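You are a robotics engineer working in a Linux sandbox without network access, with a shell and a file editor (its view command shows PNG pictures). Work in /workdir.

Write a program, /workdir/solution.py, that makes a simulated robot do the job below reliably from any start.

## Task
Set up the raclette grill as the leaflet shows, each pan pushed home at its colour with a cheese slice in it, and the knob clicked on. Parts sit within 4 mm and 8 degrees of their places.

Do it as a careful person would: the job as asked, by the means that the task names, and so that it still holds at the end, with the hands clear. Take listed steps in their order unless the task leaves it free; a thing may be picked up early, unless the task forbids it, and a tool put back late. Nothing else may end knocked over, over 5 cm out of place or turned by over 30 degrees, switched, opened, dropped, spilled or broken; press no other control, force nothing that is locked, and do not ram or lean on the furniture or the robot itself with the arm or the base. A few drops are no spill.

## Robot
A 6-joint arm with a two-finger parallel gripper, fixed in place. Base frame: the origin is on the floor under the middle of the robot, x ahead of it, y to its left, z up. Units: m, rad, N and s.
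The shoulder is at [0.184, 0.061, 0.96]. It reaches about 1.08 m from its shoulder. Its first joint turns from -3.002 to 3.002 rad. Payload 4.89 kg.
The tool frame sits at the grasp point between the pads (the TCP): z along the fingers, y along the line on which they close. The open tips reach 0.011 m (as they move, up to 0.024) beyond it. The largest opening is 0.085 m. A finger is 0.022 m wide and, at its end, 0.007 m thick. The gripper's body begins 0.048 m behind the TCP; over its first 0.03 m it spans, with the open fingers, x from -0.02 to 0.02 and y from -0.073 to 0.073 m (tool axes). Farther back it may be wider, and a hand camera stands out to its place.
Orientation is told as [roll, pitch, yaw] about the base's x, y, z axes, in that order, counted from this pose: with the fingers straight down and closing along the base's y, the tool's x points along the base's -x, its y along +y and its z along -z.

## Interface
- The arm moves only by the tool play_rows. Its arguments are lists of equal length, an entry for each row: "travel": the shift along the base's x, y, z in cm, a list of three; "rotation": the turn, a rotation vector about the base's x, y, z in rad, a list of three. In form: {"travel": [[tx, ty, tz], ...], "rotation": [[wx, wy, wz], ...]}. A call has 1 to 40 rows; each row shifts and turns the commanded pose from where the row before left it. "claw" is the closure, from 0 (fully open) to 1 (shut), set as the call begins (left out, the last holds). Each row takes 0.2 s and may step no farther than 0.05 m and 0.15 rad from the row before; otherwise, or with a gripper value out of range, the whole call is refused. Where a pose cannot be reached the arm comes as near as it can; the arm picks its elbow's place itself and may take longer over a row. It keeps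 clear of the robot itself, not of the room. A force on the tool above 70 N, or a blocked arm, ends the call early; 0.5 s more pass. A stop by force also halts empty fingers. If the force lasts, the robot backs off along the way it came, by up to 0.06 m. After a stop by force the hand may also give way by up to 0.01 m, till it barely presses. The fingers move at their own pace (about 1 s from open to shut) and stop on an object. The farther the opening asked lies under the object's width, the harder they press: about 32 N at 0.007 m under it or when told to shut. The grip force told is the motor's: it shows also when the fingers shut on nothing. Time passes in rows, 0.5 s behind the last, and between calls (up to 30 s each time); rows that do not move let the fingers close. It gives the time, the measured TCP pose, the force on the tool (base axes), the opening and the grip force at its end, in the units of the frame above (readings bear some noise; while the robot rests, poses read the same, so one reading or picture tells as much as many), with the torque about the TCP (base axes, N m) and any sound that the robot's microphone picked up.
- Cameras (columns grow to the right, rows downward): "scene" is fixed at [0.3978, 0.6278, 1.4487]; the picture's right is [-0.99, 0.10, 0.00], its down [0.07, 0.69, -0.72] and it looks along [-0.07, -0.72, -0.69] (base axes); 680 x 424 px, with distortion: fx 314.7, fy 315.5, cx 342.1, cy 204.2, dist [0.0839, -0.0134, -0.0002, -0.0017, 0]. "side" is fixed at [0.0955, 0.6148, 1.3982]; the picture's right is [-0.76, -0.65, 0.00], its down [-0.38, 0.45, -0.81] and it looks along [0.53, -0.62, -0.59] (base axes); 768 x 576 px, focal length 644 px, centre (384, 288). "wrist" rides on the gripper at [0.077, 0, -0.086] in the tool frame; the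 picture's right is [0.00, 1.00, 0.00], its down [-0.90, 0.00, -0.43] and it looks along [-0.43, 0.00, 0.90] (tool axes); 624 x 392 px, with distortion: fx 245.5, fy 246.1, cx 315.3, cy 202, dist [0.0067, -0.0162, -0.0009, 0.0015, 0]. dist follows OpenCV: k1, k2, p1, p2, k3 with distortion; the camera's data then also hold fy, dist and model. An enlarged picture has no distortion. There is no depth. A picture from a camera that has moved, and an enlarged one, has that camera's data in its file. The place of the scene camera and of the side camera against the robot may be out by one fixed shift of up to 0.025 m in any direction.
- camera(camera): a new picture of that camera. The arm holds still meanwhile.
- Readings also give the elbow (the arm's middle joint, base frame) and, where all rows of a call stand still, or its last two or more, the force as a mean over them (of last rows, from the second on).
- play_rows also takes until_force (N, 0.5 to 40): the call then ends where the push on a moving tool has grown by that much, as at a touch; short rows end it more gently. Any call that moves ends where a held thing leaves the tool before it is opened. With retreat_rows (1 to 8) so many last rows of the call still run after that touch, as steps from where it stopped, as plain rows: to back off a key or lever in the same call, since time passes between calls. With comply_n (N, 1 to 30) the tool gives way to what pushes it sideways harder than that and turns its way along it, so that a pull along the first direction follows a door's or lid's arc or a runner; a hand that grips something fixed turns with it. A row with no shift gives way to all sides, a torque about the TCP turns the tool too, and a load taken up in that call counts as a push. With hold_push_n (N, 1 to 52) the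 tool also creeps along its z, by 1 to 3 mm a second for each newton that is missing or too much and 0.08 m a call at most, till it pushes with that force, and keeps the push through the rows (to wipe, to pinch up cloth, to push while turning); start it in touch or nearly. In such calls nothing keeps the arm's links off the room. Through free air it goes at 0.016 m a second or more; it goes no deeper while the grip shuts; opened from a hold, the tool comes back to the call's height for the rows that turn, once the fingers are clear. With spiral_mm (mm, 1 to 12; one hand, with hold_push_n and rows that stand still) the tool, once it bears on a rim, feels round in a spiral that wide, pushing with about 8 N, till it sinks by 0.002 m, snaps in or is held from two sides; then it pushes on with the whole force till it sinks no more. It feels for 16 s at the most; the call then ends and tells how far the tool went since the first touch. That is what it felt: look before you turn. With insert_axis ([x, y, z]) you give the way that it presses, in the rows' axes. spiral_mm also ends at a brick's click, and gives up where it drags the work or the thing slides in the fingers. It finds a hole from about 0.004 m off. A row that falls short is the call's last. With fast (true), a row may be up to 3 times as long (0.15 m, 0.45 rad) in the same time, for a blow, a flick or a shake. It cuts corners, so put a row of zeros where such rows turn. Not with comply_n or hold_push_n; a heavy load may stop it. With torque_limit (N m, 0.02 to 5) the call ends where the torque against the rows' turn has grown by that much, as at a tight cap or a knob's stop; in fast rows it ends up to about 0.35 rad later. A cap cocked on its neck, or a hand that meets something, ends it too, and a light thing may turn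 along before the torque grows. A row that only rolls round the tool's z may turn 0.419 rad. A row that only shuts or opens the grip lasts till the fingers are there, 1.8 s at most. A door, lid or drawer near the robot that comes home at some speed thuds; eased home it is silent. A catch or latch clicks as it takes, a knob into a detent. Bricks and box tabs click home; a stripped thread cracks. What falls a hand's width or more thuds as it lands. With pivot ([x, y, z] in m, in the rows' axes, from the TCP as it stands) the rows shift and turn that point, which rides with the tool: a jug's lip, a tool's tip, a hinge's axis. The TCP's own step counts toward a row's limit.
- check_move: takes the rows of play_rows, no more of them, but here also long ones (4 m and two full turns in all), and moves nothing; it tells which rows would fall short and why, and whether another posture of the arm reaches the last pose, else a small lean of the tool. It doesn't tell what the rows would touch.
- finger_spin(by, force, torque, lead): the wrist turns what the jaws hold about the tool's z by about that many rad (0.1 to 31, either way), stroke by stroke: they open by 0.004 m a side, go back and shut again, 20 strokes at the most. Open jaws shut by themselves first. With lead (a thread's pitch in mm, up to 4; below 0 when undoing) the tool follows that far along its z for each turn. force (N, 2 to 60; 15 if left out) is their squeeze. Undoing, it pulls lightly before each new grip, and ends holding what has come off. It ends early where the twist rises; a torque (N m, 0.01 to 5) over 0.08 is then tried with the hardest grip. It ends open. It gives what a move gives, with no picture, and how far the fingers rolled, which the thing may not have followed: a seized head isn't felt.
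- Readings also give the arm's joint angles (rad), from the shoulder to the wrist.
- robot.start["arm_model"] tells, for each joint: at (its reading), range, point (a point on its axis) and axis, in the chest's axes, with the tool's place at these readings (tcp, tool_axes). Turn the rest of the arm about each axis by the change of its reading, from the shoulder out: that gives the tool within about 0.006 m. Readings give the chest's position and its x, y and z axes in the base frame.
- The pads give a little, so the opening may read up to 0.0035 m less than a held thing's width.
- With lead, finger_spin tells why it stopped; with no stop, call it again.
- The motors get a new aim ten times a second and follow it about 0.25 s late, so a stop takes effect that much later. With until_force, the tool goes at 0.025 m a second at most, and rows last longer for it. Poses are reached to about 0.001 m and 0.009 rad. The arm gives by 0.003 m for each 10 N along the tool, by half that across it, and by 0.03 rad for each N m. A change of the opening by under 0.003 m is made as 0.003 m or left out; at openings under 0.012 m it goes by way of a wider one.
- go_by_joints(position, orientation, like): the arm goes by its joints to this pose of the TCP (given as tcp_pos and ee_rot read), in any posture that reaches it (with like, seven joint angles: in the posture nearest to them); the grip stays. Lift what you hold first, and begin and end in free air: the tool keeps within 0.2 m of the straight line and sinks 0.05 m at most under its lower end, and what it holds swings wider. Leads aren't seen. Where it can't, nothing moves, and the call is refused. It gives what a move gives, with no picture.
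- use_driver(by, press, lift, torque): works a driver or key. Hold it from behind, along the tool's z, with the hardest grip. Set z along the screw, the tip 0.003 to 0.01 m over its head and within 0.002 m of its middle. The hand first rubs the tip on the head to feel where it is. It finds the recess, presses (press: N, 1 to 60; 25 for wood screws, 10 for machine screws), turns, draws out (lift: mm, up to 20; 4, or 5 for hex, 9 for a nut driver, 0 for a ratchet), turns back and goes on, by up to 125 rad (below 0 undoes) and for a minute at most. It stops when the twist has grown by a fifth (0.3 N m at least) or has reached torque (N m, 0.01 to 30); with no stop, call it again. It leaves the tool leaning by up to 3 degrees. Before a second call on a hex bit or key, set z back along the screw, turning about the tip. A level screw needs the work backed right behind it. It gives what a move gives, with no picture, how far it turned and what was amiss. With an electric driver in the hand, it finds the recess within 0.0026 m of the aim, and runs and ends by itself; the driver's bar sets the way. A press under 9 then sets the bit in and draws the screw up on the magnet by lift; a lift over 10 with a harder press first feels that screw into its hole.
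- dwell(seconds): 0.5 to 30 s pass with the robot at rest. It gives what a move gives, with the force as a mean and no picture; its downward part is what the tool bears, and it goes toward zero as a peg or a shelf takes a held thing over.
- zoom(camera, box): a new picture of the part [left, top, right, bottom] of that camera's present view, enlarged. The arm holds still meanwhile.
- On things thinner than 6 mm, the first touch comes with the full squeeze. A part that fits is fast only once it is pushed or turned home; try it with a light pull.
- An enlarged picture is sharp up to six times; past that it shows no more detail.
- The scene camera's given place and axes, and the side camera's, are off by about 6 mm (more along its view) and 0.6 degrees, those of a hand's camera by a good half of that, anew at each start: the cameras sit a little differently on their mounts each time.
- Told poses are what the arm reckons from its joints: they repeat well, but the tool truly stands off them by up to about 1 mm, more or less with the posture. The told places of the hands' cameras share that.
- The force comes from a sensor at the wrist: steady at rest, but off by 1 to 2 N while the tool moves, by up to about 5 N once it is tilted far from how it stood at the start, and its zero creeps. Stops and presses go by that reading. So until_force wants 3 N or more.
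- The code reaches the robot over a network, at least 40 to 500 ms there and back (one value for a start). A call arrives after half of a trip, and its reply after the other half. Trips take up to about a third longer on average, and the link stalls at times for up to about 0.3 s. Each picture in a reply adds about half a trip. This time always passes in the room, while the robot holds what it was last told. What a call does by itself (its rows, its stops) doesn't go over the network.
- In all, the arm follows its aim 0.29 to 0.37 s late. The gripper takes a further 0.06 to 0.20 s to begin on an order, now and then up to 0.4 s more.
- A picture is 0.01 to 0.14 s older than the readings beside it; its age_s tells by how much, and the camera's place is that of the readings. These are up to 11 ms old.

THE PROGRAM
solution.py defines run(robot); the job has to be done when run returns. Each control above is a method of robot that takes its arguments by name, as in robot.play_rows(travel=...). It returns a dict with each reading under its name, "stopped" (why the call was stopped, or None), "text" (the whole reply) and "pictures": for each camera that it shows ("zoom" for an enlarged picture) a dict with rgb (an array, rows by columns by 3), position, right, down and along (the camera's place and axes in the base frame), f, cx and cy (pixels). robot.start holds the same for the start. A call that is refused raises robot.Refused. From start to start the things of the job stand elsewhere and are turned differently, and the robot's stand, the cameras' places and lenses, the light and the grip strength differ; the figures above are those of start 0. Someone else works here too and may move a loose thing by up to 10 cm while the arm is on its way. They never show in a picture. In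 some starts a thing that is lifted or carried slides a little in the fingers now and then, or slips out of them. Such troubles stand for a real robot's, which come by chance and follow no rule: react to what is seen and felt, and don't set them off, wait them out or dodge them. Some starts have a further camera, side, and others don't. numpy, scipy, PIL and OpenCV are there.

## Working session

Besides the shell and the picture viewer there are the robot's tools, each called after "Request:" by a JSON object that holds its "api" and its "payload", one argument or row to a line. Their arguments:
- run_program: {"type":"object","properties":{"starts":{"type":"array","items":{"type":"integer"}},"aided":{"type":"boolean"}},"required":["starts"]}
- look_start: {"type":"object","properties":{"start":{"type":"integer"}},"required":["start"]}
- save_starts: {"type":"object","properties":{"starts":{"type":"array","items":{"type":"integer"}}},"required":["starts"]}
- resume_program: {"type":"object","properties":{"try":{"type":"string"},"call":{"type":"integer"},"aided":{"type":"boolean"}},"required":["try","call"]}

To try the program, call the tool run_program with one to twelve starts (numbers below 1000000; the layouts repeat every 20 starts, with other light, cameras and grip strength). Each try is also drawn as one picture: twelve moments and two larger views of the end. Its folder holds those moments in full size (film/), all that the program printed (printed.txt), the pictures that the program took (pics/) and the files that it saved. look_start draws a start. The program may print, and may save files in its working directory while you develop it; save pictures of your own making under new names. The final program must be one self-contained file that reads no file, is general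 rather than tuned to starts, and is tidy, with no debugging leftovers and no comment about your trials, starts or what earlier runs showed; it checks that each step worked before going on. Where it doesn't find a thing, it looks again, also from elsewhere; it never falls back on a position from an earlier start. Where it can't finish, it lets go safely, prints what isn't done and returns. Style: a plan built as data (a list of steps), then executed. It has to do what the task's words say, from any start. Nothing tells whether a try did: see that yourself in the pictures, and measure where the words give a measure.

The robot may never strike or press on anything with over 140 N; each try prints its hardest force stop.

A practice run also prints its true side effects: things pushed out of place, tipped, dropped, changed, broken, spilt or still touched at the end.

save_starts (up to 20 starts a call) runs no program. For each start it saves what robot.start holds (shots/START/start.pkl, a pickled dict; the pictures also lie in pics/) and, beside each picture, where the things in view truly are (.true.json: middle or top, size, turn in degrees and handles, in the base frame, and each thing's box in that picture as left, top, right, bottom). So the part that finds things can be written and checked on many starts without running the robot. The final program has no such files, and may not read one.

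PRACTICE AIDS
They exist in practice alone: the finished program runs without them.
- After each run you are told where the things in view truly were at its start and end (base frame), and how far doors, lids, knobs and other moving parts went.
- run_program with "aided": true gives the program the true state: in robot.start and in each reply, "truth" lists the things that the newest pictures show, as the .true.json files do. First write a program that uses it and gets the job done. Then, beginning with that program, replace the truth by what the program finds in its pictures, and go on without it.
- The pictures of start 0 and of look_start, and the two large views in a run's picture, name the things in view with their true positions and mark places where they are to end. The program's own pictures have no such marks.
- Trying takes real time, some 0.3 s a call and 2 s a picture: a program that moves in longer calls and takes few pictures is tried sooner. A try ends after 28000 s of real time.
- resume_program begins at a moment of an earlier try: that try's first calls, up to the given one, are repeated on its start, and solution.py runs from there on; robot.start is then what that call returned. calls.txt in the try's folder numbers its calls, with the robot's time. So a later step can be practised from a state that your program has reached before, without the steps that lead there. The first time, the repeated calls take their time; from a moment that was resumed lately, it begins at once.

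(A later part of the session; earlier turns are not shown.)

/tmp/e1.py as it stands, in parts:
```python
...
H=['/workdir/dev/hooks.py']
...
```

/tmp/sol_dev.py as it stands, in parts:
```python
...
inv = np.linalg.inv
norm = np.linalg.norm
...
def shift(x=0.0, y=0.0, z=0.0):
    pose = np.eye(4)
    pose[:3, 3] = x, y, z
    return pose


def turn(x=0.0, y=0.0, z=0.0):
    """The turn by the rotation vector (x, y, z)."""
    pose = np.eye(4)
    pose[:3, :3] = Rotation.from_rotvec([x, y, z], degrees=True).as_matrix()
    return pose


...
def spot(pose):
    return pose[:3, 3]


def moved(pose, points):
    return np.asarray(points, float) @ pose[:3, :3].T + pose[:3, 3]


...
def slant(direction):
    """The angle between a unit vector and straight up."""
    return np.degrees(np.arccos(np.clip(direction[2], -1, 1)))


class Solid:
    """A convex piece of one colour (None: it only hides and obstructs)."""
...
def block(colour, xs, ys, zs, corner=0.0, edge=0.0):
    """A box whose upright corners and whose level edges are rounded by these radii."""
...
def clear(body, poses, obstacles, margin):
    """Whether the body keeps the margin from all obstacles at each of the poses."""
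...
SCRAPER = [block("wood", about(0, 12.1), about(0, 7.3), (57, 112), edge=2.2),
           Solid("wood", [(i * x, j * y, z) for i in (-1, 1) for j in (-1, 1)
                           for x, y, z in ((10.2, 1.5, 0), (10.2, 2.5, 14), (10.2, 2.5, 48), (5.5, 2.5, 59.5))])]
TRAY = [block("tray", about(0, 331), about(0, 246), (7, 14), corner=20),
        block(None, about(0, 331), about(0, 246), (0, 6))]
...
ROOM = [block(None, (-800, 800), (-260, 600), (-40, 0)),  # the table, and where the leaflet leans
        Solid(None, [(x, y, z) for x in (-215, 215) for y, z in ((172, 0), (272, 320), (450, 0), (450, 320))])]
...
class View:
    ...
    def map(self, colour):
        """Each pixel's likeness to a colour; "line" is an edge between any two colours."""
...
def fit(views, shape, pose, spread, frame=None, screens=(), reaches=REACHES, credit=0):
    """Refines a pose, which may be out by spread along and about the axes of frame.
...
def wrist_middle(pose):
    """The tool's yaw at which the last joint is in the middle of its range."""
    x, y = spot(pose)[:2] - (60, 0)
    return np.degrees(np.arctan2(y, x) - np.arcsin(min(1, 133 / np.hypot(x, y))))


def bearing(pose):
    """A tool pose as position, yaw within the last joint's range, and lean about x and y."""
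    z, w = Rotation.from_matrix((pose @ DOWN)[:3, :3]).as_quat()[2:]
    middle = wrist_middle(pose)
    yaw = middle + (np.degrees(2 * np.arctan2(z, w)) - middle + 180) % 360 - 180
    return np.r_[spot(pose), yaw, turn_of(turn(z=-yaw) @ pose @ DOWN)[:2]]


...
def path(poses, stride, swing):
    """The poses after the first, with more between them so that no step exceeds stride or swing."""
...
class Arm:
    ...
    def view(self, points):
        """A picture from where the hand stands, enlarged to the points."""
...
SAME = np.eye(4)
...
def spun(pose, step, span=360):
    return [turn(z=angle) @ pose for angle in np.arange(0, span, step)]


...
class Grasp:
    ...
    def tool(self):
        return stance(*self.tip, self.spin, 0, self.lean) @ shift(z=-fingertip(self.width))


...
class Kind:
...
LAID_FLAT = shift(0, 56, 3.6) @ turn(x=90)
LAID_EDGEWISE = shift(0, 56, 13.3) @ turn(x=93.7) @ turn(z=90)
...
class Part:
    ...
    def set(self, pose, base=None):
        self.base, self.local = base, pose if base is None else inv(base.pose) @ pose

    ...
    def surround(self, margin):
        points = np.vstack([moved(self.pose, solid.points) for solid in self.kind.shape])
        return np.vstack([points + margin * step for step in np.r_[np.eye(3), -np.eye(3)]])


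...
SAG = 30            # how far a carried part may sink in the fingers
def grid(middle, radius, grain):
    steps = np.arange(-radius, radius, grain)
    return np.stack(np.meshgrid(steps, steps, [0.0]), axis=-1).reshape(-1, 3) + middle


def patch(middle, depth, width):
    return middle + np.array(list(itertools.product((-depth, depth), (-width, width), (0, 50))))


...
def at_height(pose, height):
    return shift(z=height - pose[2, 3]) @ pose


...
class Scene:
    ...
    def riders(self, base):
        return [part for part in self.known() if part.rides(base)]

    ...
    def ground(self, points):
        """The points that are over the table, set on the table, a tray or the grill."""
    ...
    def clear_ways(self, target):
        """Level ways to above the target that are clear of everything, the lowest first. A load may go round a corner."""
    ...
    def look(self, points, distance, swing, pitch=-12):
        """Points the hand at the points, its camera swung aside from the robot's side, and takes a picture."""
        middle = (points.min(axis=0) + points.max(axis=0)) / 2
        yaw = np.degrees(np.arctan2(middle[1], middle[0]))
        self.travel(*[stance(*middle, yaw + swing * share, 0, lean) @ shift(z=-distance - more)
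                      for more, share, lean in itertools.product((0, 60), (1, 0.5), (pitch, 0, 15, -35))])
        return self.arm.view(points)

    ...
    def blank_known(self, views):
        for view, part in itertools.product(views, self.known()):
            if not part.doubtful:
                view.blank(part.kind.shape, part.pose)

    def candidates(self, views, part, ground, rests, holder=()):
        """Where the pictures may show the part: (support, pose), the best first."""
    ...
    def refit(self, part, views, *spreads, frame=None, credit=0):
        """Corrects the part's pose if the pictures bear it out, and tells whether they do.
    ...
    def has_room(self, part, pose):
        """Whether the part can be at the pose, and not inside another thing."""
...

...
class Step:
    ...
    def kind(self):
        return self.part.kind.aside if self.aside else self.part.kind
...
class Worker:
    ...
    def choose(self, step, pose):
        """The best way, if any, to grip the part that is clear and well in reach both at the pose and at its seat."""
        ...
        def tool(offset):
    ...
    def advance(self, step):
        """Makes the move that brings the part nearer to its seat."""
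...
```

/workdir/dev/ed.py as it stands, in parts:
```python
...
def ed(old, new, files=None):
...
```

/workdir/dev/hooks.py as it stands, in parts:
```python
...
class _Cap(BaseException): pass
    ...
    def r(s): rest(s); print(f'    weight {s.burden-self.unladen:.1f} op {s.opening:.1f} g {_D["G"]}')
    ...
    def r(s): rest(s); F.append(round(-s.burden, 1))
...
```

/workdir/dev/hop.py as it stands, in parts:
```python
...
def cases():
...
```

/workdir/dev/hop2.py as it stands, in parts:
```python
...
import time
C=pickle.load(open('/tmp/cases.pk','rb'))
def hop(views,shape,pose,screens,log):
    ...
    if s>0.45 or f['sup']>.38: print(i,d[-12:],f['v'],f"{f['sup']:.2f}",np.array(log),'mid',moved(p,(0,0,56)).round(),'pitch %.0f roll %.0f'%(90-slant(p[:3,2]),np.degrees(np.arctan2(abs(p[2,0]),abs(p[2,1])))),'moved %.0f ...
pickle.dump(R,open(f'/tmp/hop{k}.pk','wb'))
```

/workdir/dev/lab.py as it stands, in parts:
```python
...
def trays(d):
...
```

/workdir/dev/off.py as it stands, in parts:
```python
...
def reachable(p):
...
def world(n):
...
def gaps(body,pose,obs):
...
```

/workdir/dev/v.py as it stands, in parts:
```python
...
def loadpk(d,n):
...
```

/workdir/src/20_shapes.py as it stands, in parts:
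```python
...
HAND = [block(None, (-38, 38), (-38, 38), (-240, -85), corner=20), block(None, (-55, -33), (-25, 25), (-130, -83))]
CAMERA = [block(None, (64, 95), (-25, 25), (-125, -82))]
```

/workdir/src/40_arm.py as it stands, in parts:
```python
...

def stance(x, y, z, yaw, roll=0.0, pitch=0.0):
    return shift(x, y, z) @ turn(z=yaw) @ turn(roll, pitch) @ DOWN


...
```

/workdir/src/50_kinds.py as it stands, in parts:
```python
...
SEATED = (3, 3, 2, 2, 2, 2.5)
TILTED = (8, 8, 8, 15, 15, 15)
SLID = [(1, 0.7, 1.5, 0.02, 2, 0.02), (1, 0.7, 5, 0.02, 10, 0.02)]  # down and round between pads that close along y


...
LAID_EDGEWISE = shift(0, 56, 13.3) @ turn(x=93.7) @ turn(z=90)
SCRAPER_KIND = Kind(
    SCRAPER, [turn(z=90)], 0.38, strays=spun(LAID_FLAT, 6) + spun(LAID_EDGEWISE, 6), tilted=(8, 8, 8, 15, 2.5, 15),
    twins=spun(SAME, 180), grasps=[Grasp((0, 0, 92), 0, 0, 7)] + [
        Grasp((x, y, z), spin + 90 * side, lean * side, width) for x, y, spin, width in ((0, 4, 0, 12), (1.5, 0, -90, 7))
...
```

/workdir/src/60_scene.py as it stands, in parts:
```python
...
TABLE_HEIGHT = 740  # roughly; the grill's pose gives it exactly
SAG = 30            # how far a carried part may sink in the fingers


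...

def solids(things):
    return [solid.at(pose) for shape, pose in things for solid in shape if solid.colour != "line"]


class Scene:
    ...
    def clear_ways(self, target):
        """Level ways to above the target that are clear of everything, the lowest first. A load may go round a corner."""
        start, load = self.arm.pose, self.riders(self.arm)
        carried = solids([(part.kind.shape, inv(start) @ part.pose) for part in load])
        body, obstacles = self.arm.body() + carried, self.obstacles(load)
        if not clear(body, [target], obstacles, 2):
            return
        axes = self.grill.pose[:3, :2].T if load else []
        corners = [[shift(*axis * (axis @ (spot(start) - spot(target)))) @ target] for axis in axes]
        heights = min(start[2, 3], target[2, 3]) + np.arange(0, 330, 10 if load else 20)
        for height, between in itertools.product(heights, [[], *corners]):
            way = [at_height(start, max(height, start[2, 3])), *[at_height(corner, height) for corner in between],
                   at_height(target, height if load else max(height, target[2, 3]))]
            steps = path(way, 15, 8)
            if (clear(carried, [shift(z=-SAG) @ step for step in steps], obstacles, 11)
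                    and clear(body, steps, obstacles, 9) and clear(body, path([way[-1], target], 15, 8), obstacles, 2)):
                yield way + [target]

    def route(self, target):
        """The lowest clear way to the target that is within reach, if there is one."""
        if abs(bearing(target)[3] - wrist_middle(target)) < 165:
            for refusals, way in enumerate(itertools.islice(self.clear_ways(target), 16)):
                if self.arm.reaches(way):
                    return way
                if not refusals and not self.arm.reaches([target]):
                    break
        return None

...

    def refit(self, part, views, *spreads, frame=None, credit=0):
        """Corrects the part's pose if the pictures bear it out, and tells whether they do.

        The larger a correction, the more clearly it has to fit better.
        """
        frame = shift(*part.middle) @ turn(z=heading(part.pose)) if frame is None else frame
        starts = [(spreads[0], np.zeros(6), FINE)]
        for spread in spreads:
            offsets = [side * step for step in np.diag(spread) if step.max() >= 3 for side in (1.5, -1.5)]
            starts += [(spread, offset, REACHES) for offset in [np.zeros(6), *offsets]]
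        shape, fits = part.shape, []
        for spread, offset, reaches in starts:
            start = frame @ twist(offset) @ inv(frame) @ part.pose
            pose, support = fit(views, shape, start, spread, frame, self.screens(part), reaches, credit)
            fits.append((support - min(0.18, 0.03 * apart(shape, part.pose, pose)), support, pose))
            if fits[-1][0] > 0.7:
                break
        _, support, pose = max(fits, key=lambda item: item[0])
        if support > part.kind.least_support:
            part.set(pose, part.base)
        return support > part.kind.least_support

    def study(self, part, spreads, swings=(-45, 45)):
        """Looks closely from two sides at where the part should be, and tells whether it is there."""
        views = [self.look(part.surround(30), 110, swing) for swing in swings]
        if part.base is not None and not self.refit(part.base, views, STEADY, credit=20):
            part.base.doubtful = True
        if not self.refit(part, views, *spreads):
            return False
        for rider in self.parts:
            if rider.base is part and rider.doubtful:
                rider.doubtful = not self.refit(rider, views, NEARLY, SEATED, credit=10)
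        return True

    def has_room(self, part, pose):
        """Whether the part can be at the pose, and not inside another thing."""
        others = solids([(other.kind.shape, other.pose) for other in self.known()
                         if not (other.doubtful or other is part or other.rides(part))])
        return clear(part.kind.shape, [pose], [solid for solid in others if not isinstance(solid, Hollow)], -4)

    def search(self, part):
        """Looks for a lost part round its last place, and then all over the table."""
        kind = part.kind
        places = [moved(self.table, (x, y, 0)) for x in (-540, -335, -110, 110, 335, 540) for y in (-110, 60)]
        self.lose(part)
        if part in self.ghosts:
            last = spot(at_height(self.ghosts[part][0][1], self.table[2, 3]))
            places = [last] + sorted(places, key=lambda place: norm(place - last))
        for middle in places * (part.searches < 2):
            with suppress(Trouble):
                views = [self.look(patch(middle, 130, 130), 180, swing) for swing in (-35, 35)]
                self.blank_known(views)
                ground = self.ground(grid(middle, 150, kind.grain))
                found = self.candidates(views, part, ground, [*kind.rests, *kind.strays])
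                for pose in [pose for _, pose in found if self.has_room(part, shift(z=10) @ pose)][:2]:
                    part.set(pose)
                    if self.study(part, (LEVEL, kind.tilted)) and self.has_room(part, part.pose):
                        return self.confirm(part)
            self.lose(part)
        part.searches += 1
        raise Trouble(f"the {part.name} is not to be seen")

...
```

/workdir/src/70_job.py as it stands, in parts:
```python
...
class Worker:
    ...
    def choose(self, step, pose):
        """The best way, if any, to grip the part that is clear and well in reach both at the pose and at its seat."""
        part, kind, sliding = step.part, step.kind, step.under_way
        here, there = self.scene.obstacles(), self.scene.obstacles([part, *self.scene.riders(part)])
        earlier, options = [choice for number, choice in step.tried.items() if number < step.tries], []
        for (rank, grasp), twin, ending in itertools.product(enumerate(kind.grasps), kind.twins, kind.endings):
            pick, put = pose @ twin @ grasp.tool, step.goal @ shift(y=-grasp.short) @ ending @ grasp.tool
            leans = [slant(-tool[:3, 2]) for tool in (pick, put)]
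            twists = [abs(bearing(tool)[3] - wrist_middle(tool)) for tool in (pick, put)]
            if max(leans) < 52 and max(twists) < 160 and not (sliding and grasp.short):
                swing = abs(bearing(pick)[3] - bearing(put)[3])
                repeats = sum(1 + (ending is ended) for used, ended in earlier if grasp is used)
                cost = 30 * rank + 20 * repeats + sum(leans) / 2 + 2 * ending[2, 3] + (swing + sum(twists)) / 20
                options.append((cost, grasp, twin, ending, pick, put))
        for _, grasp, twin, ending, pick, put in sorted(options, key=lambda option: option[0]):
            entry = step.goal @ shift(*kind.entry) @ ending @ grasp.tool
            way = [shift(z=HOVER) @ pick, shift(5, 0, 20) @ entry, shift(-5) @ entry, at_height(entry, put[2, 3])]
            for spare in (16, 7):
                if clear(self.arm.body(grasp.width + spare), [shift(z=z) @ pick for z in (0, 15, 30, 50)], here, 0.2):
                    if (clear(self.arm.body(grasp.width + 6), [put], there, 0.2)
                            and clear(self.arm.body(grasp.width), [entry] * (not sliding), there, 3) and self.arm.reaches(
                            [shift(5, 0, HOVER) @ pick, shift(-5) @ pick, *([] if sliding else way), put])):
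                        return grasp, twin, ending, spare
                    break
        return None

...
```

View /workdir/v/a.png

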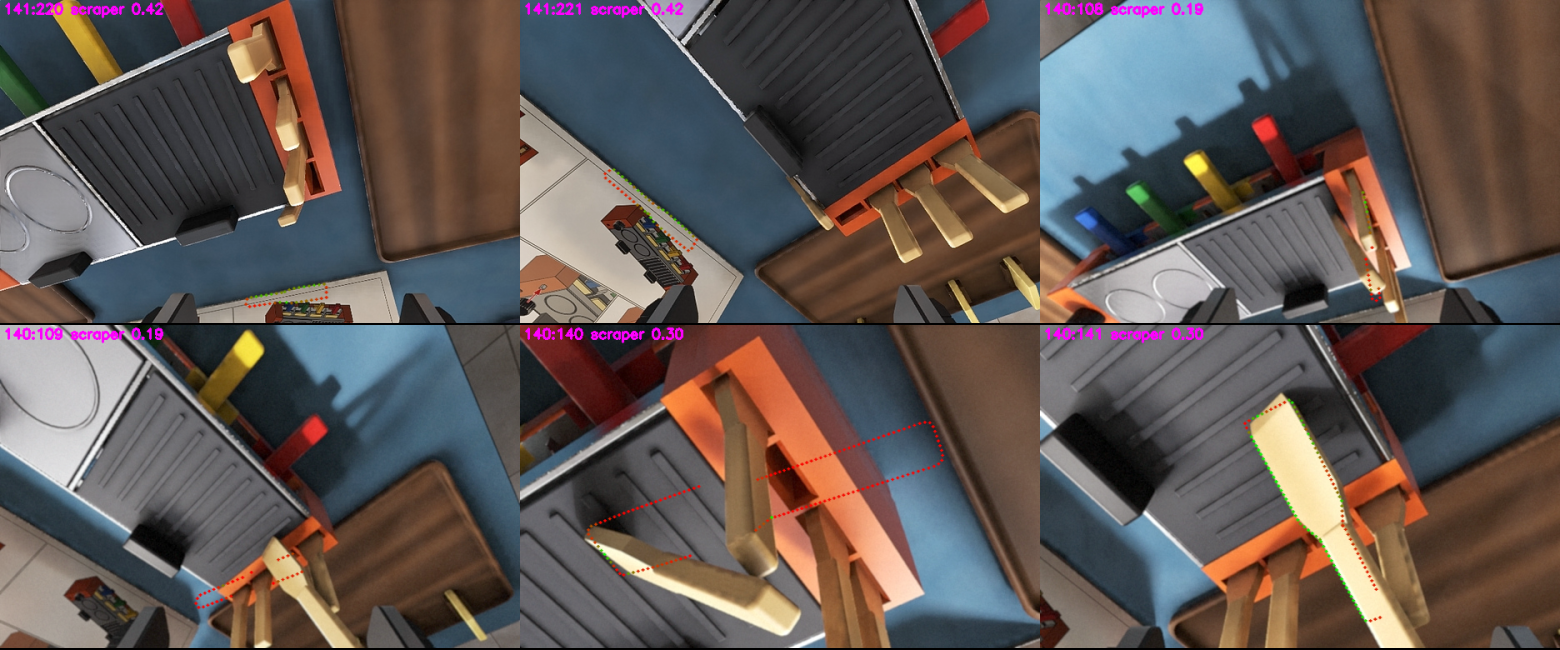

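```bash
cd /workdir; cp -r src /tmp/src_bak_0330; cat dev/ed.py; cd dev; python - <<'E'
from ed import ed
# --- tumbling fit
ed('''    def refit(self, part, views, *spreads, frame=None, credit=0):
        """Corrects the part's pose if the pictures bear it out, and tells whether they do.
''','''    def refit(self, part, views, *spreads, frame=None, credit=0):
        """Corrects the part's pose if the pictures bear it out, and tells how well they do, or else 0.
''')
ed('''        if support > part.kind.least_support:
            part.set(pose, part.base)
        return support > part.kind.least_support

''','''        if support < part.kind.least_support:
            return 0
        part.set(pose, part.base)
        return support

    def tumble(self, part, views, support):
        """Tries a fallen part rolled, tipped, nearer and farther, and takes a pose that fits clearly better."""
        centre, screens = shift(*moved(inv(part.pose), part.middle)), self.screens(part)
        turns = [SAME, turn(y=180), turn(z=90), *[turn(*side * angles) for angles in np.diag((20, 20, 45)) for side in (1, -1)]]
        best, pose = 0, part.pose
        for _ in range(5):
            sights = [spot(pose @ centre) - spot(view.camera) for view in views]
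            shifts = [SAME] + [shift(*depth * sight / norm(sight)) for sight in sights for depth in (-12, 12)]
            starts = [along @ pose @ centre @ about_middle for along in shifts for about_middle in turns]
            fits = [fit(views, part.shape, start @ inv(centre), TUMBLED, start, screens) for start in starts]
            better = [item for item in fits if item[1] > best + 0.02 and (item[1] < 0.5 or self.has_room(part, item[0]))]
            pose, best = max(better, key=lambda item: item[1], default=(pose, best))
            if not better or not 0.25 < best < CLEAR_FIT:
                break
        if best < max(CLEAR_FIT - 0.05, support + 0.08):
            return support
        part.set(pose)
        return best

''')
ed('''        if not self.refit(part, views, *spreads):
            return False
        for rider in self.parts:''','''        support = self.refit(part, views, *spreads)
        if support < CLEAR_FIT and part.kind.strays and part.base is None and not part.laid_out:
            support = self.tumble(part, views, support)
        if not support:
            return False
        for rider in self.parts:''')
ed('''            if fits[-1][0] > 0.7:
''','''            if fits[-1][0] > CLEAR_FIT:
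''')
ed('''SAG = 30            # how far a carried part may sink in the fingers
''','''CLEAR_FIT = 0.7     # the support beyond which no better fit is sought
''')
ed('''TILTED = (8, 8, 8, 15, 15, 15)
''','''TILTED = (8, 8, 8, 15, 15, 15)
TUMBLED = (8, 8, 8, 12, 12, 4)
''')
ed('''        return clear(part.kind.shape, [pose], [solid for solid in others if not isinstance(solid, Hollow)], -4)
''','''        others += solids([(TRAY[1:], tray) for tray in self.trays] + [(ROOM[:1], self.table)])
        return clear(part.kind.shape, [pose], [solid for solid in others if not isinstance(solid, Hollow)], -4)
''')
ed('''        for middle in places * (part.searches < 2):
            with suppress(Trouble):
                views = [self.look(patch(middle, 130, 130), 180, swing) for swing in (-35, 35)]
''','''        for swing, middle in itertools.product(SEARCH_SWINGS[part.searches:][:1], places):
            with suppress(Trouble):
                views = [self.look(patch(middle, 130, 130), 180, side * swing) for side in (-1, 1)]
''')
ed('''CLEAR_FIT = 0.7 ''','''SEARCH_SWINGS = (35, 120)  # from the front, and then from behind
CLEAR_FIT = 0.7 ''')
# --- leaning strays
ed('''SCRAPER_KIND = Kind(
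    SCRAPER, [turn(z=90)], 0.38, strays=spun(LAID_FLAT, 6) + spun(LAID_EDGEWISE, 6), tilted=(8, 8, 8, 15, 2.5, 15),
''','''PROPPED = [shift(0, 56 * np.sin(np.radians(angle)), 56 * (abs(np.cos(np.radians(angle))) - np.cos(np.radians(angle)))) @ turn(x=angle)
           for angle in (15, 40, 65, 115)]
SCRAPER_KIND = Kind(
    SCRAPER, [turn(z=90)], 0.38, tilted=(8, 8, 8, 15, 2.5, 15),
    strays=spun(LAID_FLAT, 6) + spun(LAID_EDGEWISE, 6) + [pose for propped in PROPPED for pose in spun(propped, 12)],
''')
# --- low carrying
ed('''        """Level ways to above the target that are clear of everything, the lowest first. A load may go round a corner."""
        start, load = self.arm.pose, self.riders(self.arm)
        carried = solids([(part.kind.shape, inv(start) @ part.pose) for part in load])
        body, obstacles = self.arm.body() + carried, self.obstacles(load)
        if not clear(body, [target], obstacles, 2):
            return
''','''        """Ways to the target that are clear of everything, the lowest first. A load may go round a corner."""
        start, load = self.arm.pose, self.riders(self.arm)
        carried = solids([(part.kind.shape, inv(start) @ part.pose) for part in load])
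        body, obstacles = self.arm.body() + carried, self.obstacles(load)
        overhang = max((norm((part.surround(0) - spot(start))[:, :2], axis=1).max() for part in load), default=0)
        sagged = shift(z=-5 - 0.22 * overhang)  # a load may slide down and droop in the fingers

        def free(pose):
            return clear(carried, [sagged @ pose], obstacles, 11) and clear(body, [pose], obstacles, 9)

        if not clear(body, [target], obstacles, 2):
            return
''')
ed('''            steps = path(way, 15, 8)
            if (clear(carried, [shift(z=-SAG) @ step for step in steps], obstacles, 11)
                    and clear(body, steps, obstacles, 9) and clear(body, path([way[-1], target], 15, 8), obstacles, 2)):
                yield way + [target]
''','''            steps = path(way, 15, 8)
            if all(map(free, steps)) and clear(body, path([way[-1], target], 15, 8), obstacles, 2):
                if load:
                    yield lowered(way[:1] + steps, heights[0], free) + [target]
                yield way + [target]
''')
ed('''itertools.islice(self.clear_ways(target), 16)''','''itertools.islice(self.clear_ways(target), 24)''')
ed('''def solids(things):
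''','''def lowered(steps, floor, free):
    """The bends of a way let down as far as it is free, so that a load never has far to fall."""
    lows = []
    for step in steps:
        while step[2, 3] - 10 >= floor - 0.1 and free(shift(z=-10) @ step):
            step = shift(z=-10) @ step
        lows.append(step[2, 3])
    steps = [at_height(step, max(lows[max(0, n - 1):n + 2])) for n, step in enumerate(steps)]
    bends = norm(np.diff([bearing(step) for step in steps], 2, axis=0), axis=1) > 0.01
    return list(itertools.compress(steps, [True, *bends, True]))


def solids(things):
''')
# --- wrist
ed('''def stance(x, y, z, yaw''','''def wrist(tool):
    """Bounds of the wrist and the forearm's end, which come low when the hand leans."""
    centre = moved(tool, (0, 0, -242))
    left = moved(turn(z=wrist_middle(shift(*centre))), (0, 1, 0))
    ahead = np.cross(tool[:3, 2], left)
    joint = centre - 100 * ahead / norm(ahead)
    return [Solid(None, np.r_[HOUSING + joint, HOUSING + end]) for end in (centre, joint - 135 * left)]


def stance(x, y, z, yaw''')
ed('''CAMERA = [block(None, (64, 95), (-25, 25), (-125, -82))]
''','''CAMERA = [block(None, (64, 95), (-25, 25), (-125, -82))]
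HOUSING = block(None, *[(-60, 60)] * 3, edge=55).points
''')
ed('''                    if (clear(self.arm.body(grasp.width + 6), [put], there, 0.2)
''','''                    if (clear(self.arm.body(grasp.width + 6), [put], there, 0.2)
                            and clear(wrist(pick) + wrist(put), [SAME], there, 0)
''')
E
cat rt.py | cut -c1-250; cat mc.py | cut -c1-250
```

```text
"""ed(old, new): replace once, in whichever source file holds it"""
import glob
def ed(old, new, files=None):
    hits=[p for p in (files or sorted(glob.glob('/workdir/src/*.py'))) if old in open(p).read()]
    assert len(hits)==1 and open(hits[0]).read().count(old)==1, (hits, old[:80])
    s=open(hits[0]).read(); open(hits[0],'w').write(s.replace(old,new))
# every carry of every layout: grasp index, corners of the route, height
from off import *
for n in range(int(sys.argv[1]),20,2):
    sc,plan=world(n); w=Worker(sc); out=[]
    for step in plan:
        part=step.part
        if not part.known: continue
        sc.arm.pose=stance(*part.middle+(0,0,130),0); c=w.choose(step,part.pose)
        if not c: out.append('NOGRASP')
        else:
            g,tw,e,sp=c; L=shift(z=part.kind.lift)@part.pose@tw; sc.arm.pose=L@g.tool; sc.arm.opening=g.width; part.set(L,sc.arm)
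            way=sc.route(step.goal@shift(*part.kind.entry)@e@g.tool); out.append(f"{part.kind.grasps.index(g)}{'-^'[len(way)>3]}{way[0][2,3]:.0f}" if way else 'NOWAY')
        part.set(step.goal,step.base)
    print(f'{n:2d}',round(heading(sc.grill.pose)),*out)
# Monte Carlo: parts dropped along their way; is there a grasp?
from off import *
import time
from scipy.optimize import minimize
rng=np.random.default_rng(0)
def rest_on(sc,part,pose,obs):
    """lowest resting pose (crude statics on the height field of rims/holders)"""
    pts=np.vstack([s.points for s in part.kind.shape if s.colour!='line']); 
    dense=[]
    for s in part.kind.shape:
        if s.colour=='line': continue
        lo,hi=s.points.min(0),s.points.max(0)
        g=np.stack(np.meshgrid(*[np.linspace(lo[i],hi[i],max(2,int((hi[i]-lo[i])/4))) for i in range(2)],[lo[2]]),-1).reshape(-1,3)
        dense.append(g)
    P=moved(pose,np.vstack(dense)); H=np.full(len(P),sc.table[2,3])
    for o in obs:
        top=o.points[:,2].max()
        if top>sc.table[2,3]+1:
            q=P.copy(); q[:,2]=o.middle[2]; H=np.where(o.distance(q)<0,np.maximum(H,top),H)
    com=moved(pose,(0,20,0) if 'pan' in part.name.split() else (0,0,0))
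    from scipy.optimize import linprog
    A=np.c_[np.ones(len(P)),P[:,:2]-com[:2]]
    r=linprog([1,0,0],A_ub=-A,b_ub=-(H-(P[:,2]-pose[2,3])),bounds=[(None,None),(-1,1),(-1,1)])
    h,a,b=r.x; R=turn(np.degrees(np.arctan(b)),-np.degrees(np.arctan(a)))
    c=np.r_[com[:2],pose[2,3]]
    return shift(z=h-pose[2,3])@shift(*c)@R@shift(*-c)@pose
what=sys.argv[1]; N=int(sys.argv[2]); tot={}
for n in range(0,20,int(sys.argv[3]) if len(sys.argv)>3 else 2):
    sc,plan=world(n); w=Worker(sc)
    for step in plan:
        part=step.part
        if not part.known: continue
        if part.name.split()[-1]==what:
            home=part.pose; entry=step.goal@shift(*part.kind.entry); al=sc.table[:3,0]
            corner=spot(entry)+al*(al@(spot(home)-spot(entry)))
            for _ in range(N):
                t=rng.uniform(); p=spot(home)*(1-t)+spot(entry)*t
                if what=='pan' and rng.uniform()<.5:
                    p=np.array([np.interp(t,(0,.3,1),(spot(home)[i],corner[i],spot(entry)[i])) for i in range(3)])
                p=p+rng.normal(0,12,3); p[2]=740
                yaw=heading(home)+t*((heading(entry)-heading(home)+180)%360-180)+rng.normal(0,12)
                obs=sc.obstacles([part,*sc.riders(part)])
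                pose=rest_on(sc,part,shift(*p)@turn(z=yaw),obs); tilt=slant(pose[:3,2])
                if tilt>25: tot['steep']=tot.get('steep',0)+1; continue
                part.set(pose); c=w.choose(step,pose)
                r=part.kind.grasps.index(c[0]) if c else 'X'; tot[r]=tot.get(r,0)+1
                if not c:
                    g=part.kind.grasps[0]; print(n,part.name,'X grill',moved(inv(sc.grill.pose),spot(pose)).round(),'tray',min([moved(inv(t),spot(pose)).round() for t in sc.trays],key=norm),'yaw',round(yaw),'tilt',round(tilt),gaps(sc.arm.body(g.width
        part.set(step.goal,step.base)
print(what,dict(sorted(tot.items(),key=lambda i:str(i[0]))))
```

```bash
cd /workdir/dev; export OMP_NUM_THREADS=1; python - <<'E'
from ed import ed
ed('''PROPPED = [shift(0, 56 * np.sin(np.radians(angle)), 56 * (abs(np.cos(np.radians(angle))) - np.cos(np.radians(angle)))) @ turn(x=angle)
           for angle in (15, 40, 65, 115)]
''','''PROPPED = [turn(x=15), turn(x=40), turn(x=65), turn(x=115) @ shift(z=-112)]
''')
E
sed -i "s/out.append(f\"{part.kind.grasps.index(g)}{'-^'\[len(way)>3\]}{way\[0\]\[2,3\]:.0f}\" if way else 'NOWAY')/out.append(f\"{part.kind.grasps.index(g)}:{len(way)}\" if way else 'NOWAY'); n==int(sys.argv[2]) and print(part.name,[(*moved(inv(sc.grill.pose),spot(p@inv(part.local))).round().astype(int).tolist(),) for p in way])/" rt.py
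(time python rt.py 0 2) > /tmp/a0.txt 2>&1 & python rt.py 1 -1 > /tmp/a1.txt; wait; cat /tmp/a0.txt /tmp/a1.txt | cut -c1-330
```

```text
 0 -89 0:8 0:10 0:6 0:10 0:6 0:11 0:7 0:10 0:6 0:5 0:11 0:10 0:10 0:10 0:11
cheese slice [(-431, -84, 90), (-378, -115, 88), (-369, -118, 78), (-341, -122, 80), (-331, -122, 70), (-322, -121, 71), (-322, 111, 71), (-322, 111, 71)]
blue pan [(-219, 188, 67), (-199, 92, 67), (-196, 75, 77), (-177, -193, 77), (-134, -193, 77), (-120, -193, 67), (-91, -193, 67), (-77, -193, 47), (153, -193, 47), (153, -193, 49)]
cheese slice [(-430, -14, 90), (-377, 38, 88), (-368, 46, 79), (-350, 64, 80), (-341, 72, 71), (-341, 72, 71)]
green pan [(-220, 109, 67), (-196, 11, 67), (-192, -7, 77), (-179, -193, 77), (-120, -193, 77), (-106, -193, 67), (-91, -193, 67), (-77, -193, 47), (84, -193, 47), (84, -193, 49)]
cheese slice [(-428, 56, 90), (-381, 21, 88), (-371, 14, 78), (-352, 0, 80), (-343, -6, 71), (-343, -6, 71)]
yellow pan [(-221, 30, 57), (-215, 15, 67), (-189, -73, 67), (-186, -93, 77), (-180, -193, 77), (-120, -193, 77), (-75, -193, 47), (15, -193, 47), (15, -193, 49)]
cheese slice [(-427, 126, 90), (-394, 41, 88), (-388, 27, 78), (-355, -57, 80), (-350, -71, 70), (-344, -85, 71), (-344, -85, 71)]
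red pan [(-223, -49, 67), (-182, -193, 67), (-97, -193, 67), (-83, -193, 47), (-54, -193, 47), (-54, -193, 49)]
ribbed plate [(300, 152, 56), (270, 147, 56), (255, 144, 126), (-69, 90, 126), (-69, 90, 119)]
pancake plate [(297, 15, 56), (269, 24, 56), (254, 29, 126), (69, 90, 126), (69, 90, 119)]
knob [(419, 135, 36), (394, 120, 36), (382, 113, 46), (369, 106, 66), (344, 92, 66), (331, 85, 56), (319, 78, 36), (243, 35, 36), (231, 28, 46), (218, 21, 76), (205, 14, 96), (193, 7, 106), (155, -15, 106), (155, -15, 124)]
scraper [(418, -94, 51), (154, -94, 51), (139, -94, 61), (-126, -94, 61), (-140, -94, 51), (-155, -94, 51), (-155, -79, 101), (-155, 41, 101), (-155, 40, 95)]
scraper [(419, -38, 51), (213, -20, 51), (198, -18, 121), (125, -12, 121), (95, -9, 101), (-126, 11, 101), (-140, 12, 161), (-155, 14, 161), (-155, 14, 95)]
scraper [(420, 18, 51), (214, 6, 51), (199, 6, 101), (184, 5, 121), (125, 2, 121), (111, 1, 101), (-125, -12, 101), (-140, -13, 161), (-155, -13, 161), (-155, -13, 95)]
scraper [(421, 74, 51), (220, 34, 51), (205, 31, 91), (191, 28, 101), (-112, -32, 101), (-126, -35, 111), (-141, -38, 161), (-155, -40, 161), (-155, -40, 95)]
 2 -89 0:8 0:10 0:6 0:10 0:6 0:9 0:7 0:6 0:5 0:5 0:14 0:9 0:9 0:10 0:9
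 4 -85 0:8 0:10 0:6 0:10 0:6 0:10 0:7 0:6 0:7 0:5 0:10 0:10 0:9 0:10 0:10
 6 -89 0:8 0:10 0:7 0:10 0:6 0:11 0:7 0:6 0:6 0:5 0:14 0:8 0:9 0:10 0:8
 8 -84 0:8 0:9 0:6 0:9 0:6 0:9 0:7 0:6 0:5 0:5 0:11 0:9 0:9 0:10 0:12
10 -91 0:8 0:10 0:6 0:10 0:6 0:11 0:7 0:10 0:6 0:5 0:14 0:8 0:9 0:10 0:8
12 -90 0:8 0:8 0:6 0:10 0:6 0:9 0:7 0:10 0:5 0:6 0:11 0:10 0:10 0:10 0:11
14 -89 0:8 0:10 0:6 0:10 0:6 0:11 0:7 0:10 0:5 0:6 0:10 0:16 0:10 0:10 0:11
16 -93 0:8 0:10 0:7 0:10 0:6 0:12 0:7 0:10 0:5 0:5 0:14 0:8 0:9 0:11 0:8
18 -90 0:8 0:8 0:6 0:10 0:6 0:9 0:7 0:10 0:5 0:6 0:11 0:10 0:10 0:10 0:11

real	1m58.443s
user	1m54.628s
sys	0m0.206s
 1 -88 0:8 0:10 0:6 0:10 0:6 0:10 0:7 0:6 0:5 0:5 0:14 0:8 0:9 0:10 0:8
 3 -90 0:8 0:8 0:6 0:10 0:6 0:9 0:7 0:9 0:5 0:5 0:11 0:10 0:10 0:10 0:11
 5 -90 0:8 0:8 0:6 0:8 0:6 0:9 0:7 0:10 0:5 0:5 0:10 0:9 0:10 0:10 0:11
 7 -90 0:8 0:8 0:6 0:10 0:6 0:9 0:7 0:10 0:5 0:5 0:10 0:10 0:10 0:10 0:12
 9 -90 0:8 0:8 0:6 0:10 0:6 0:9 0:7 0:9 0:5 0:6 0:11 0:10 0:10 0:10 0:11
11 -90 0:8 0:10 0:6 0:10 0:6 0:12 0:7 0:7 0:5 0:6 0:11 0:10 0:10 0:10 0:11
13 -90 0:8 0:8 0:6 0:8 0:6 0:11 0:7 0:10 0:5 0:6 0:11 0:10 0:10 0:10 0:11
15 -90 0:8 0:8 0:6 0:8 0:6 0:9 0:7 0:6 0:5 0:6 0:13 0:8 0:10 0:10 0:8
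17 -93 0:8 0:8 0:6 0:10 0:6 0:12 0:7 0:10 0:5 0:5 0:14 0:8 0:10 0:10 0:8
19 -90 0:8 0:8 0:6 0:10 0:6 0:9 0:7 0:9 0:5 0:6 0:11 0:10 0:10 0:10 0:11
```

```bash
cd /workdir/dev; export OMP_NUM_THREADS=1; python - <<'E'
from ed import ed
ed('''        sagged = shift(z=-5 - 0.22 * overhang)''','''        sagged = shift(z=-7 - 0.22 * overhang)''')
ed('''clear(carried, [sagged @ pose], obstacles, 11)''','''clear(carried, [sagged @ pose], obstacles, 9)''')
ed('''        for height, between in itertools.product(heights, [[], *corners]):
''','''        for height, between in sorted(itertools.product(heights, [[], *corners]), key=lambda way: way[0] + 35 * len(way[1])):
''')
ed('''A load may go round a corner."""''','''A load may go round what is much higher."""''')
E
(python rt.py 0 2) > /tmp/a0.txt 2>&1 & 
cat > srch.py <<'E'
# replays the rough search on saved views
from off import *
from v import fits,loadpk,scr
import re,time
def scene_of(run,n):
    d='/workdir/runs/'+run; F=fits(d); sc,plan=world(n)
    l=[l for l in open(d+'/printed.txt') if 'mount' in l][-1]
    T=re.findall(r'array\(\[([^\]]*)\]\), np.float64\(([^)]*)\)',l); sc.trays=[shift(*map(float,a.split(',')))@turn(z=float(b)) for a,b in T]
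    sc.grill.set([f for f in F if f['name']=='grill' and f['ok']][-1]['pose']); sc.table=at_height(sc.table,sc.grill.pose[2,3])
    for s in plan:
        if s.part.known and s.part.name!='cheese slice': s.part.set(s.goal,s.base)
    return sc,plan,d,F
if __name__=='__main__':
  for run,n,k,ns,true in (('031_start141',1,11,(220,221),(530,180,794)),('031_start140',0,13,(108,109),(564,116,863)),('031_start140',0,13,(110,111),(564,116,863)),('031_start141',1,12,(387,388),(585,-131,743)),('031_start141',1,14,(349,350),(359,55,763)),('031_start143',3,13,(197,198),(567,-133,751)),('031_start140',0,12,(277,278),(563,-418,774))):
    sc,plan,d,F=scene_of(run,n); part=plan[k].part; part.set(None); views=[loadpk(d,i) for i in ns]; t=time.process_time()
    sc.blank_known(views); middle=np.r_[np.array(true[:2])+(20,-30),740]
    found=sc.candidates(views,part,sc.ground(grid(middle,150,3)),[*part.kind.rests,*part.kind.strays])
    print(run,ns,[(round(float(s),2),int(norm(moved(p,(0,0,56))-true)),round(slant(p[:3,2])),sc.has_room(part,shift(z=10)@p)) for s,p in found[:5]],f'{time.process_time()-t:.0f}s')
E
python srch.py; wait; cut -c1-250 /tmp/a0.txt | grep -v slice
```

```text
031_start141 (220, 221) [(0.62, 2, 15, True), (0.51, 4, 15, True)] 11s
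031_start140 (108, 109) [(0.31, 33, 40, True)] 9s
031_start140 (110, 111) [(0.32, 56, 65, True), (0.31, 18, 15, True), (0.3, 21, 40, False)] 9s
031_start141 (387, 388) [(0.59, 6, 94, True), (0.48, 15, 94, True), (0.38, 14, 94, True)] 9s
031_start141 (349, 350) [(0.72, 2, 115, True), (0.71, 2, 115, True), (0.47, 18, 94, True), (0.42, 24, 90, True), (0.31, 26, 40, True)] 5s
031_start143 (197, 198) [(0.45, 16, 65, True), (0.43, 7, 94, True), (0.29, 172, 65, True), (0.28, 177, 94, True)] 22s
031_start140 (277, 278) [(0.41, 16, 115, True), (0.38, 6, 65, True), (0.38, 16, 40, True), (0.35, 16, 115, True), (0.34, 15, 40, True)] 17s
 0 -89 0:8 0:10 0:6 0:11 0:6 0:11 0:7 0:10 0:6 0:5 0:11 0:13 0:10 0:10 0:10
blue pan [(-219, 188, 67), (-199, 92, 67), (-196, 75, 77), (-177, -193, 77), (-134, -193, 77), (-120, -193, 67), (-106, -193, 67), (-77, -193, 47), (153, -193, 47), (153, -193, 49)]
green pan [(-220, 109, 67), (-196, 11, 67), (-192, -7, 77), (-179, -193, 77), (-135, -193, 77), (-120, -193, 67), (-91, -193, 67), (-77, -193, 47), (84, -193, 47), (84, -193, 49)]
yellow pan [(-221, 30, 57), (-215, 15, 67), (-189, -73, 67), (-186, -93, 77), (-180, -193, 77), (-135, -193, 77), (-120, -193, 67), (-105, -193, 67), (-75, -193, 47), (15, -193, 47), (15, -193, 49)]
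red pan [(-223, -49, 67), (-205, -78, 67), (-200, -89, 57), (-185, -139, 57), (-183, -152, 67), (-182, -193, 67), (-97, -193, 67), (-83, -193, 47), (-54, -193, 47), (-54, -193, 49)]
ribbed plate [(300, 152, 56), (270, 147, 56), (255, 144, 126), (-69, 90, 126), (-69, 90, 119)]
pancake plate [(297, 15, 56), (269, 24, 56), (254, 29, 126), (69, 90, 126), (69, 90, 119)]
knob [(419, 135, 36), (394, 120, 36), (382, 113, 46), (369, 106, 66), (344, 92, 66), (331, 85, 56), (319, 78, 36), (243, 35, 36), (231, 28, 46), (218, 21, 76), (205, 14, 96), (193, 7, 106), (155, -15, 106), (155, -15, 124)]
scraper [(418, -94, 51), (218, -47, 51), (203, -44, 91), (189, -40, 101), (175, -37, 121), (117, -24, 121), (103, -20, 101), (-40, 14, 101), (-55, 17, 121), (-112, 30, 121), (-126, 34, 101), (-155, 41, 101), (-155, 40, 95)]
scraper [(419, -38, 51), (213, -20, 51), (198, -18, 121), (125, -12, 121), (110, -10, 101), (-126, 11, 101), (-140, 12, 111), (-155, 14, 111), (-155, 14, 95)]
scraper [(420, 18, 51), (214, 6, 51), (199, 6, 101), (184, 5, 121), (125, 2, 121), (111, 1, 101), (-125, -12, 101), (-140, -13, 111), (-155, -13, 111), (-155, -13, 95)]
scraper [(421, 74, 51), (205, 31, 51), (191, 28, 101), (-126, -35, 101), (-141, -38, 111), (-155, -40, 111), (-155, -40, 95)]
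 2 -89 0:8 0:10 0:6 0:10 0:6 0:11 0:7 0:10 0:5 0:5 0:14 0:13 0:9 0:10 0:7
 4 -85 0:8 0:10 0:6 0:10 0:6 0:11 0:7 0:6 0:7 0:5 0:10 0:13 0:10 0:10 0:10
 6 -89 0:8 0:10 0:7 0:10 0:6 0:11 0:7 0:6 0:5 0:5 0:14 0:12 0:9 0:10 0:7
 8 -84 0:8 0:9 0:6 0:9 0:6 0:10 0:7 0:6 0:5 0:5 0:11 0:13 0:9 0:10 0:7
10 -91 0:8 0:10 0:6 0:10 0:6 0:11 0:7 0:10 0:5 0:5 0:14 0:12 0:9 0:10 0:7
12 -90 0:8 0:8 0:6 0:9 0:6 0:10 0:7 0:7 0:6 0:6 0:11 0:13 0:10 0:10 0:10
14 -89 0:8 0:10 0:6 0:10 0:6 0:11 0:7 0:10 0:5 0:5 0:10 0:13 0:10 0:10 0:10
16 -93 0:8 0:10 0:7 0:11 0:6 0:12 0:7 0:8 0:5 0:5 0:14 0:13 0:9 0:10 0:7
18 -90 0:8 0:8 0:6 0:9 0:6 0:10 0:7 0:7 0:6 0:5 0:11 0:13 0:10 0:10 0:10
```

```bash
cd /workdir/dev; export OMP_NUM_THREADS=1; cat > real.py <<'E'
# what the planner makes of stray scrapers that were really seen
from srch import *
C=pickle.load(open('/tmp/cases.pk','rb')); H={i:(s,p) for k in (0,1) for i,s,p in pickle.load(open(f'/tmp/hop{k}.pk','rb'))}
def plan_for(sc,step):
    w=Worker(sc); out=[]
    w.carry=lambda s: out.append(('aside %d' if s.aside else 'direct %d')%s.kind.grasps.index(w.choose(s,s.part.pose)[0]))
    w.drag=lambda p,way,places: out.append(f'drag {way.round()[:2]}'); w.slide=lambda s: out.append('slide')
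    try: w.advance(step)
    except Trouble as e: out.append('NO '+str(e))
    return out[0]
def poses():
    for i,(d,f) in enumerate(C):
        s,p=H.get(i,(0,None)); s,p=(s,p) if s>max(.68,f['sup']+.08) else (f['sup'],f['pose'])
        if s>.55 and ('027' in d or '029' in d or '03' in d[-12:-9]): yield i,d.split('/')[-1],p
if __name__=='__main__':
  tot={}; sel=eval(sys.argv[2]) if len(sys.argv)>2 else None
  for i,run,p in poses():
    if (i%2!=int(sys.argv[1]) if not sel else i not in sel): continue
    sc,plan,d,F=scene_of(run,int(run.split('start')[1])%20); step=plan[-2]; step.part.set(p); t=time.process_time()
    if not sc.has_room(step.part,p): continue
    sc.arm.pose=stance(*step.part.middle+(0,0,200),0); r=plan_for(sc,step); tot[r.split()[0]]=tot.get(r.split()[0],0)+1
    if r[:2] in ('NO','dr') or sel: print(i,run,moved(inv(sc.grill.pose),step.part.middle).round(),'axis',(p[:3,2]@sc.grill.pose[:3,:3]).round(1),'flat %.1f'%abs(p[2,1]),r,f'{time.process_time()-t:.0f}s',flush=True)
  print(tot)
E
(timeout 570 python real.py 0 > /tmp/a0.txt 2>&1 & timeout 570 python real.py 1 > /tmp/a1.txt 2>&1; wait); cat /tmp/a0.txt /tmp/a1.txt | cut -c1-200
```

```text
84 027_start97 [161. -92.  27.] axis [-0.9  0.3  0.3] flat 0.1 drag [-20.  22.] 4s
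94 027_start98 [-163. -164.    4.] axis [-0.2  1.   0. ] flat 1.0 drag [  -0. -180.] 14s
118 030_start132 [186.  70.   4.] axis [-0.  1.  0.] flat 1.0 NO there is no way to grip the scraper 4s
164 031_start142 [ 240. -166.    2.] axis [-1.   0.2 -0. ] flat 1.0 drag [-1. 30.] 4s
202 031_start143 [ 284. -135.   11.] axis [-1.  -0.2  0. ] flat 1.0 drag [30. -0.] 3s
206 031_start143 [144. 126.   9.] axis [-0.8  0.6 -0.1] flat 0.0 drag [-30.   0.] 3s
214 031_start143 [-98. -85.  42.] axis [ 1.  -0.1  0. ] flat 1.0 drag [-30.   0.] 4s
{'aside': 17, 'direct': 23, 'drag': 6, 'NO': 1}
79 027_start95 [198.  87.   6.] axis [-0.1  1.   0. ] flat 1.0 NO there is no way to grip the scraper 6s
83 027_start96 [182.  63.   5.] axis [-0.  1.  0.] flat 1.0 NO there is no way to grip the scraper 4s
85 027_start97 [161. -92.  27.] axis [-0.9  0.3  0.3] flat 0.1 drag [-30.   1.] 4s
93 027_start98 [-163. -164.    4.] axis [-0.2  1.   0. ] flat 1.0 drag [  -0. -180.] 14s
95 027_start98 [-163. -164.    4.] axis [-0.2  1.  -0. ] flat 1.0 drag [  -0. -180.] 11s
107 029_start110 [186. -77.   5.] axis [ 0. -1.  0.] flat 1.0 drag [-60.   1.] 5s
{'aside': 16, 'direct': 30, 'NO': 2, 'drag': 4}
```

```bash
cd /workdir/dev; export OMP_NUM_THREADS=1; grep -A7 "slipped out" ../runs/030_start132/printed.txt | grep "choose\|drag" | cut -c1-150; cat > dbg.py <<'E'
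from real import *
for i,run,p in poses():
    if i not in eval(sys.argv[1]): continue
    sc,plan,d,F=scene_of(run,int(run.split('start')[1])%20); step=plan[-2]; part=step.part; part.set(p); w=Worker(sc); obs=sc.obstacles([part]); G=inv(sc.grill.pose)
    print(i,run,'table frame',moved(inv(sc.table),part.middle).round(),'tray',moved(inv(sc.trays[1]),part.middle).round(),'room',sc.has_room(part,p))
    sc.arm.pose=stance(*part.middle+(0,0,200),0)
    R=[]
    for k,g in enumerate(part.kind.aside.grasps):
        for tw in part.kind.twins:
            t=p@tw@g.tool
            if slant(-t[:3,2])<52 and abs(bearing(t)[3]-wrist_middle(t))<160:
                gp=gaps(sc.arm.body(g.width+7),t,obs)[0]; R.append((gp[0],k,g.tip,g.lean,gp[1],moved(G,gp[2]).round().tolist(),gaps(wrist(t),SAME,obs)[0][0],reachable(t)))
    for r in sorted(R,key=lambda r:-r[0])[:3]: print('  ',r)
E
python dbg.py "(118,79,83)"
```

```text
    choose 1 pick [ 566. -268.  771. -164.   -0.  -45.] put [517. 174. 895. -90.   0.  45.] 16
79 027_start95 table frame [179.  67.   5.] tray [ 68. 138.   4.] room True
   (np.float64(-7.4), 11, (0, 1, 100), -72, 3, [217.0, 19.0, 8.0], np.float64(-1.7), True)
   (np.float64(-8.2), 3, (0, -1.5, 100), -90, 3, [217.0, 19.0, 8.0], np.float64(79.9), True)
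   (np.float64(-8.9), 19, (0, 1, 100), -108, 3, [217.0, 19.0, 8.0], np.float64(71.8), True)
83 027_start96 table frame [178.  52.   5.] tray [ 54. 141.   5.] room True
   (np.float64(-6.7), 0, (0, -1.5, 70), 90, 5, [207.0, 9.0, 7.0], np.float64(109.6), True)
   (np.float64(-6.7), 1, (0, -1.5, 70), -90, 3, [207.0, 9.0, 7.0], np.float64(109.6), True)
   (np.float64(-6.7), 3, (0, -1.5, 100), -90, 3, [207.0, 9.0, 7.0], np.float64(97.2), True)
118 030_start132 table frame [182.  75.   4.] tray [ 74. 138.   4.] room True
   (np.float64(-8.0), 11, (0, 1, 100), -72, 3, [205.0, -4.0, 7.0], np.float64(-4.6), True)
   (np.float64(-8.9), 9, (0, 1, 70), -72, 3, [205.0, -4.0, 7.0], np.float64(23.8), True)
   (np.float64(-10.3), 2, (0, -1.5, 100), 90, 5, [205.0, -4.0, 7.0], np.float64(76.8), True)
```

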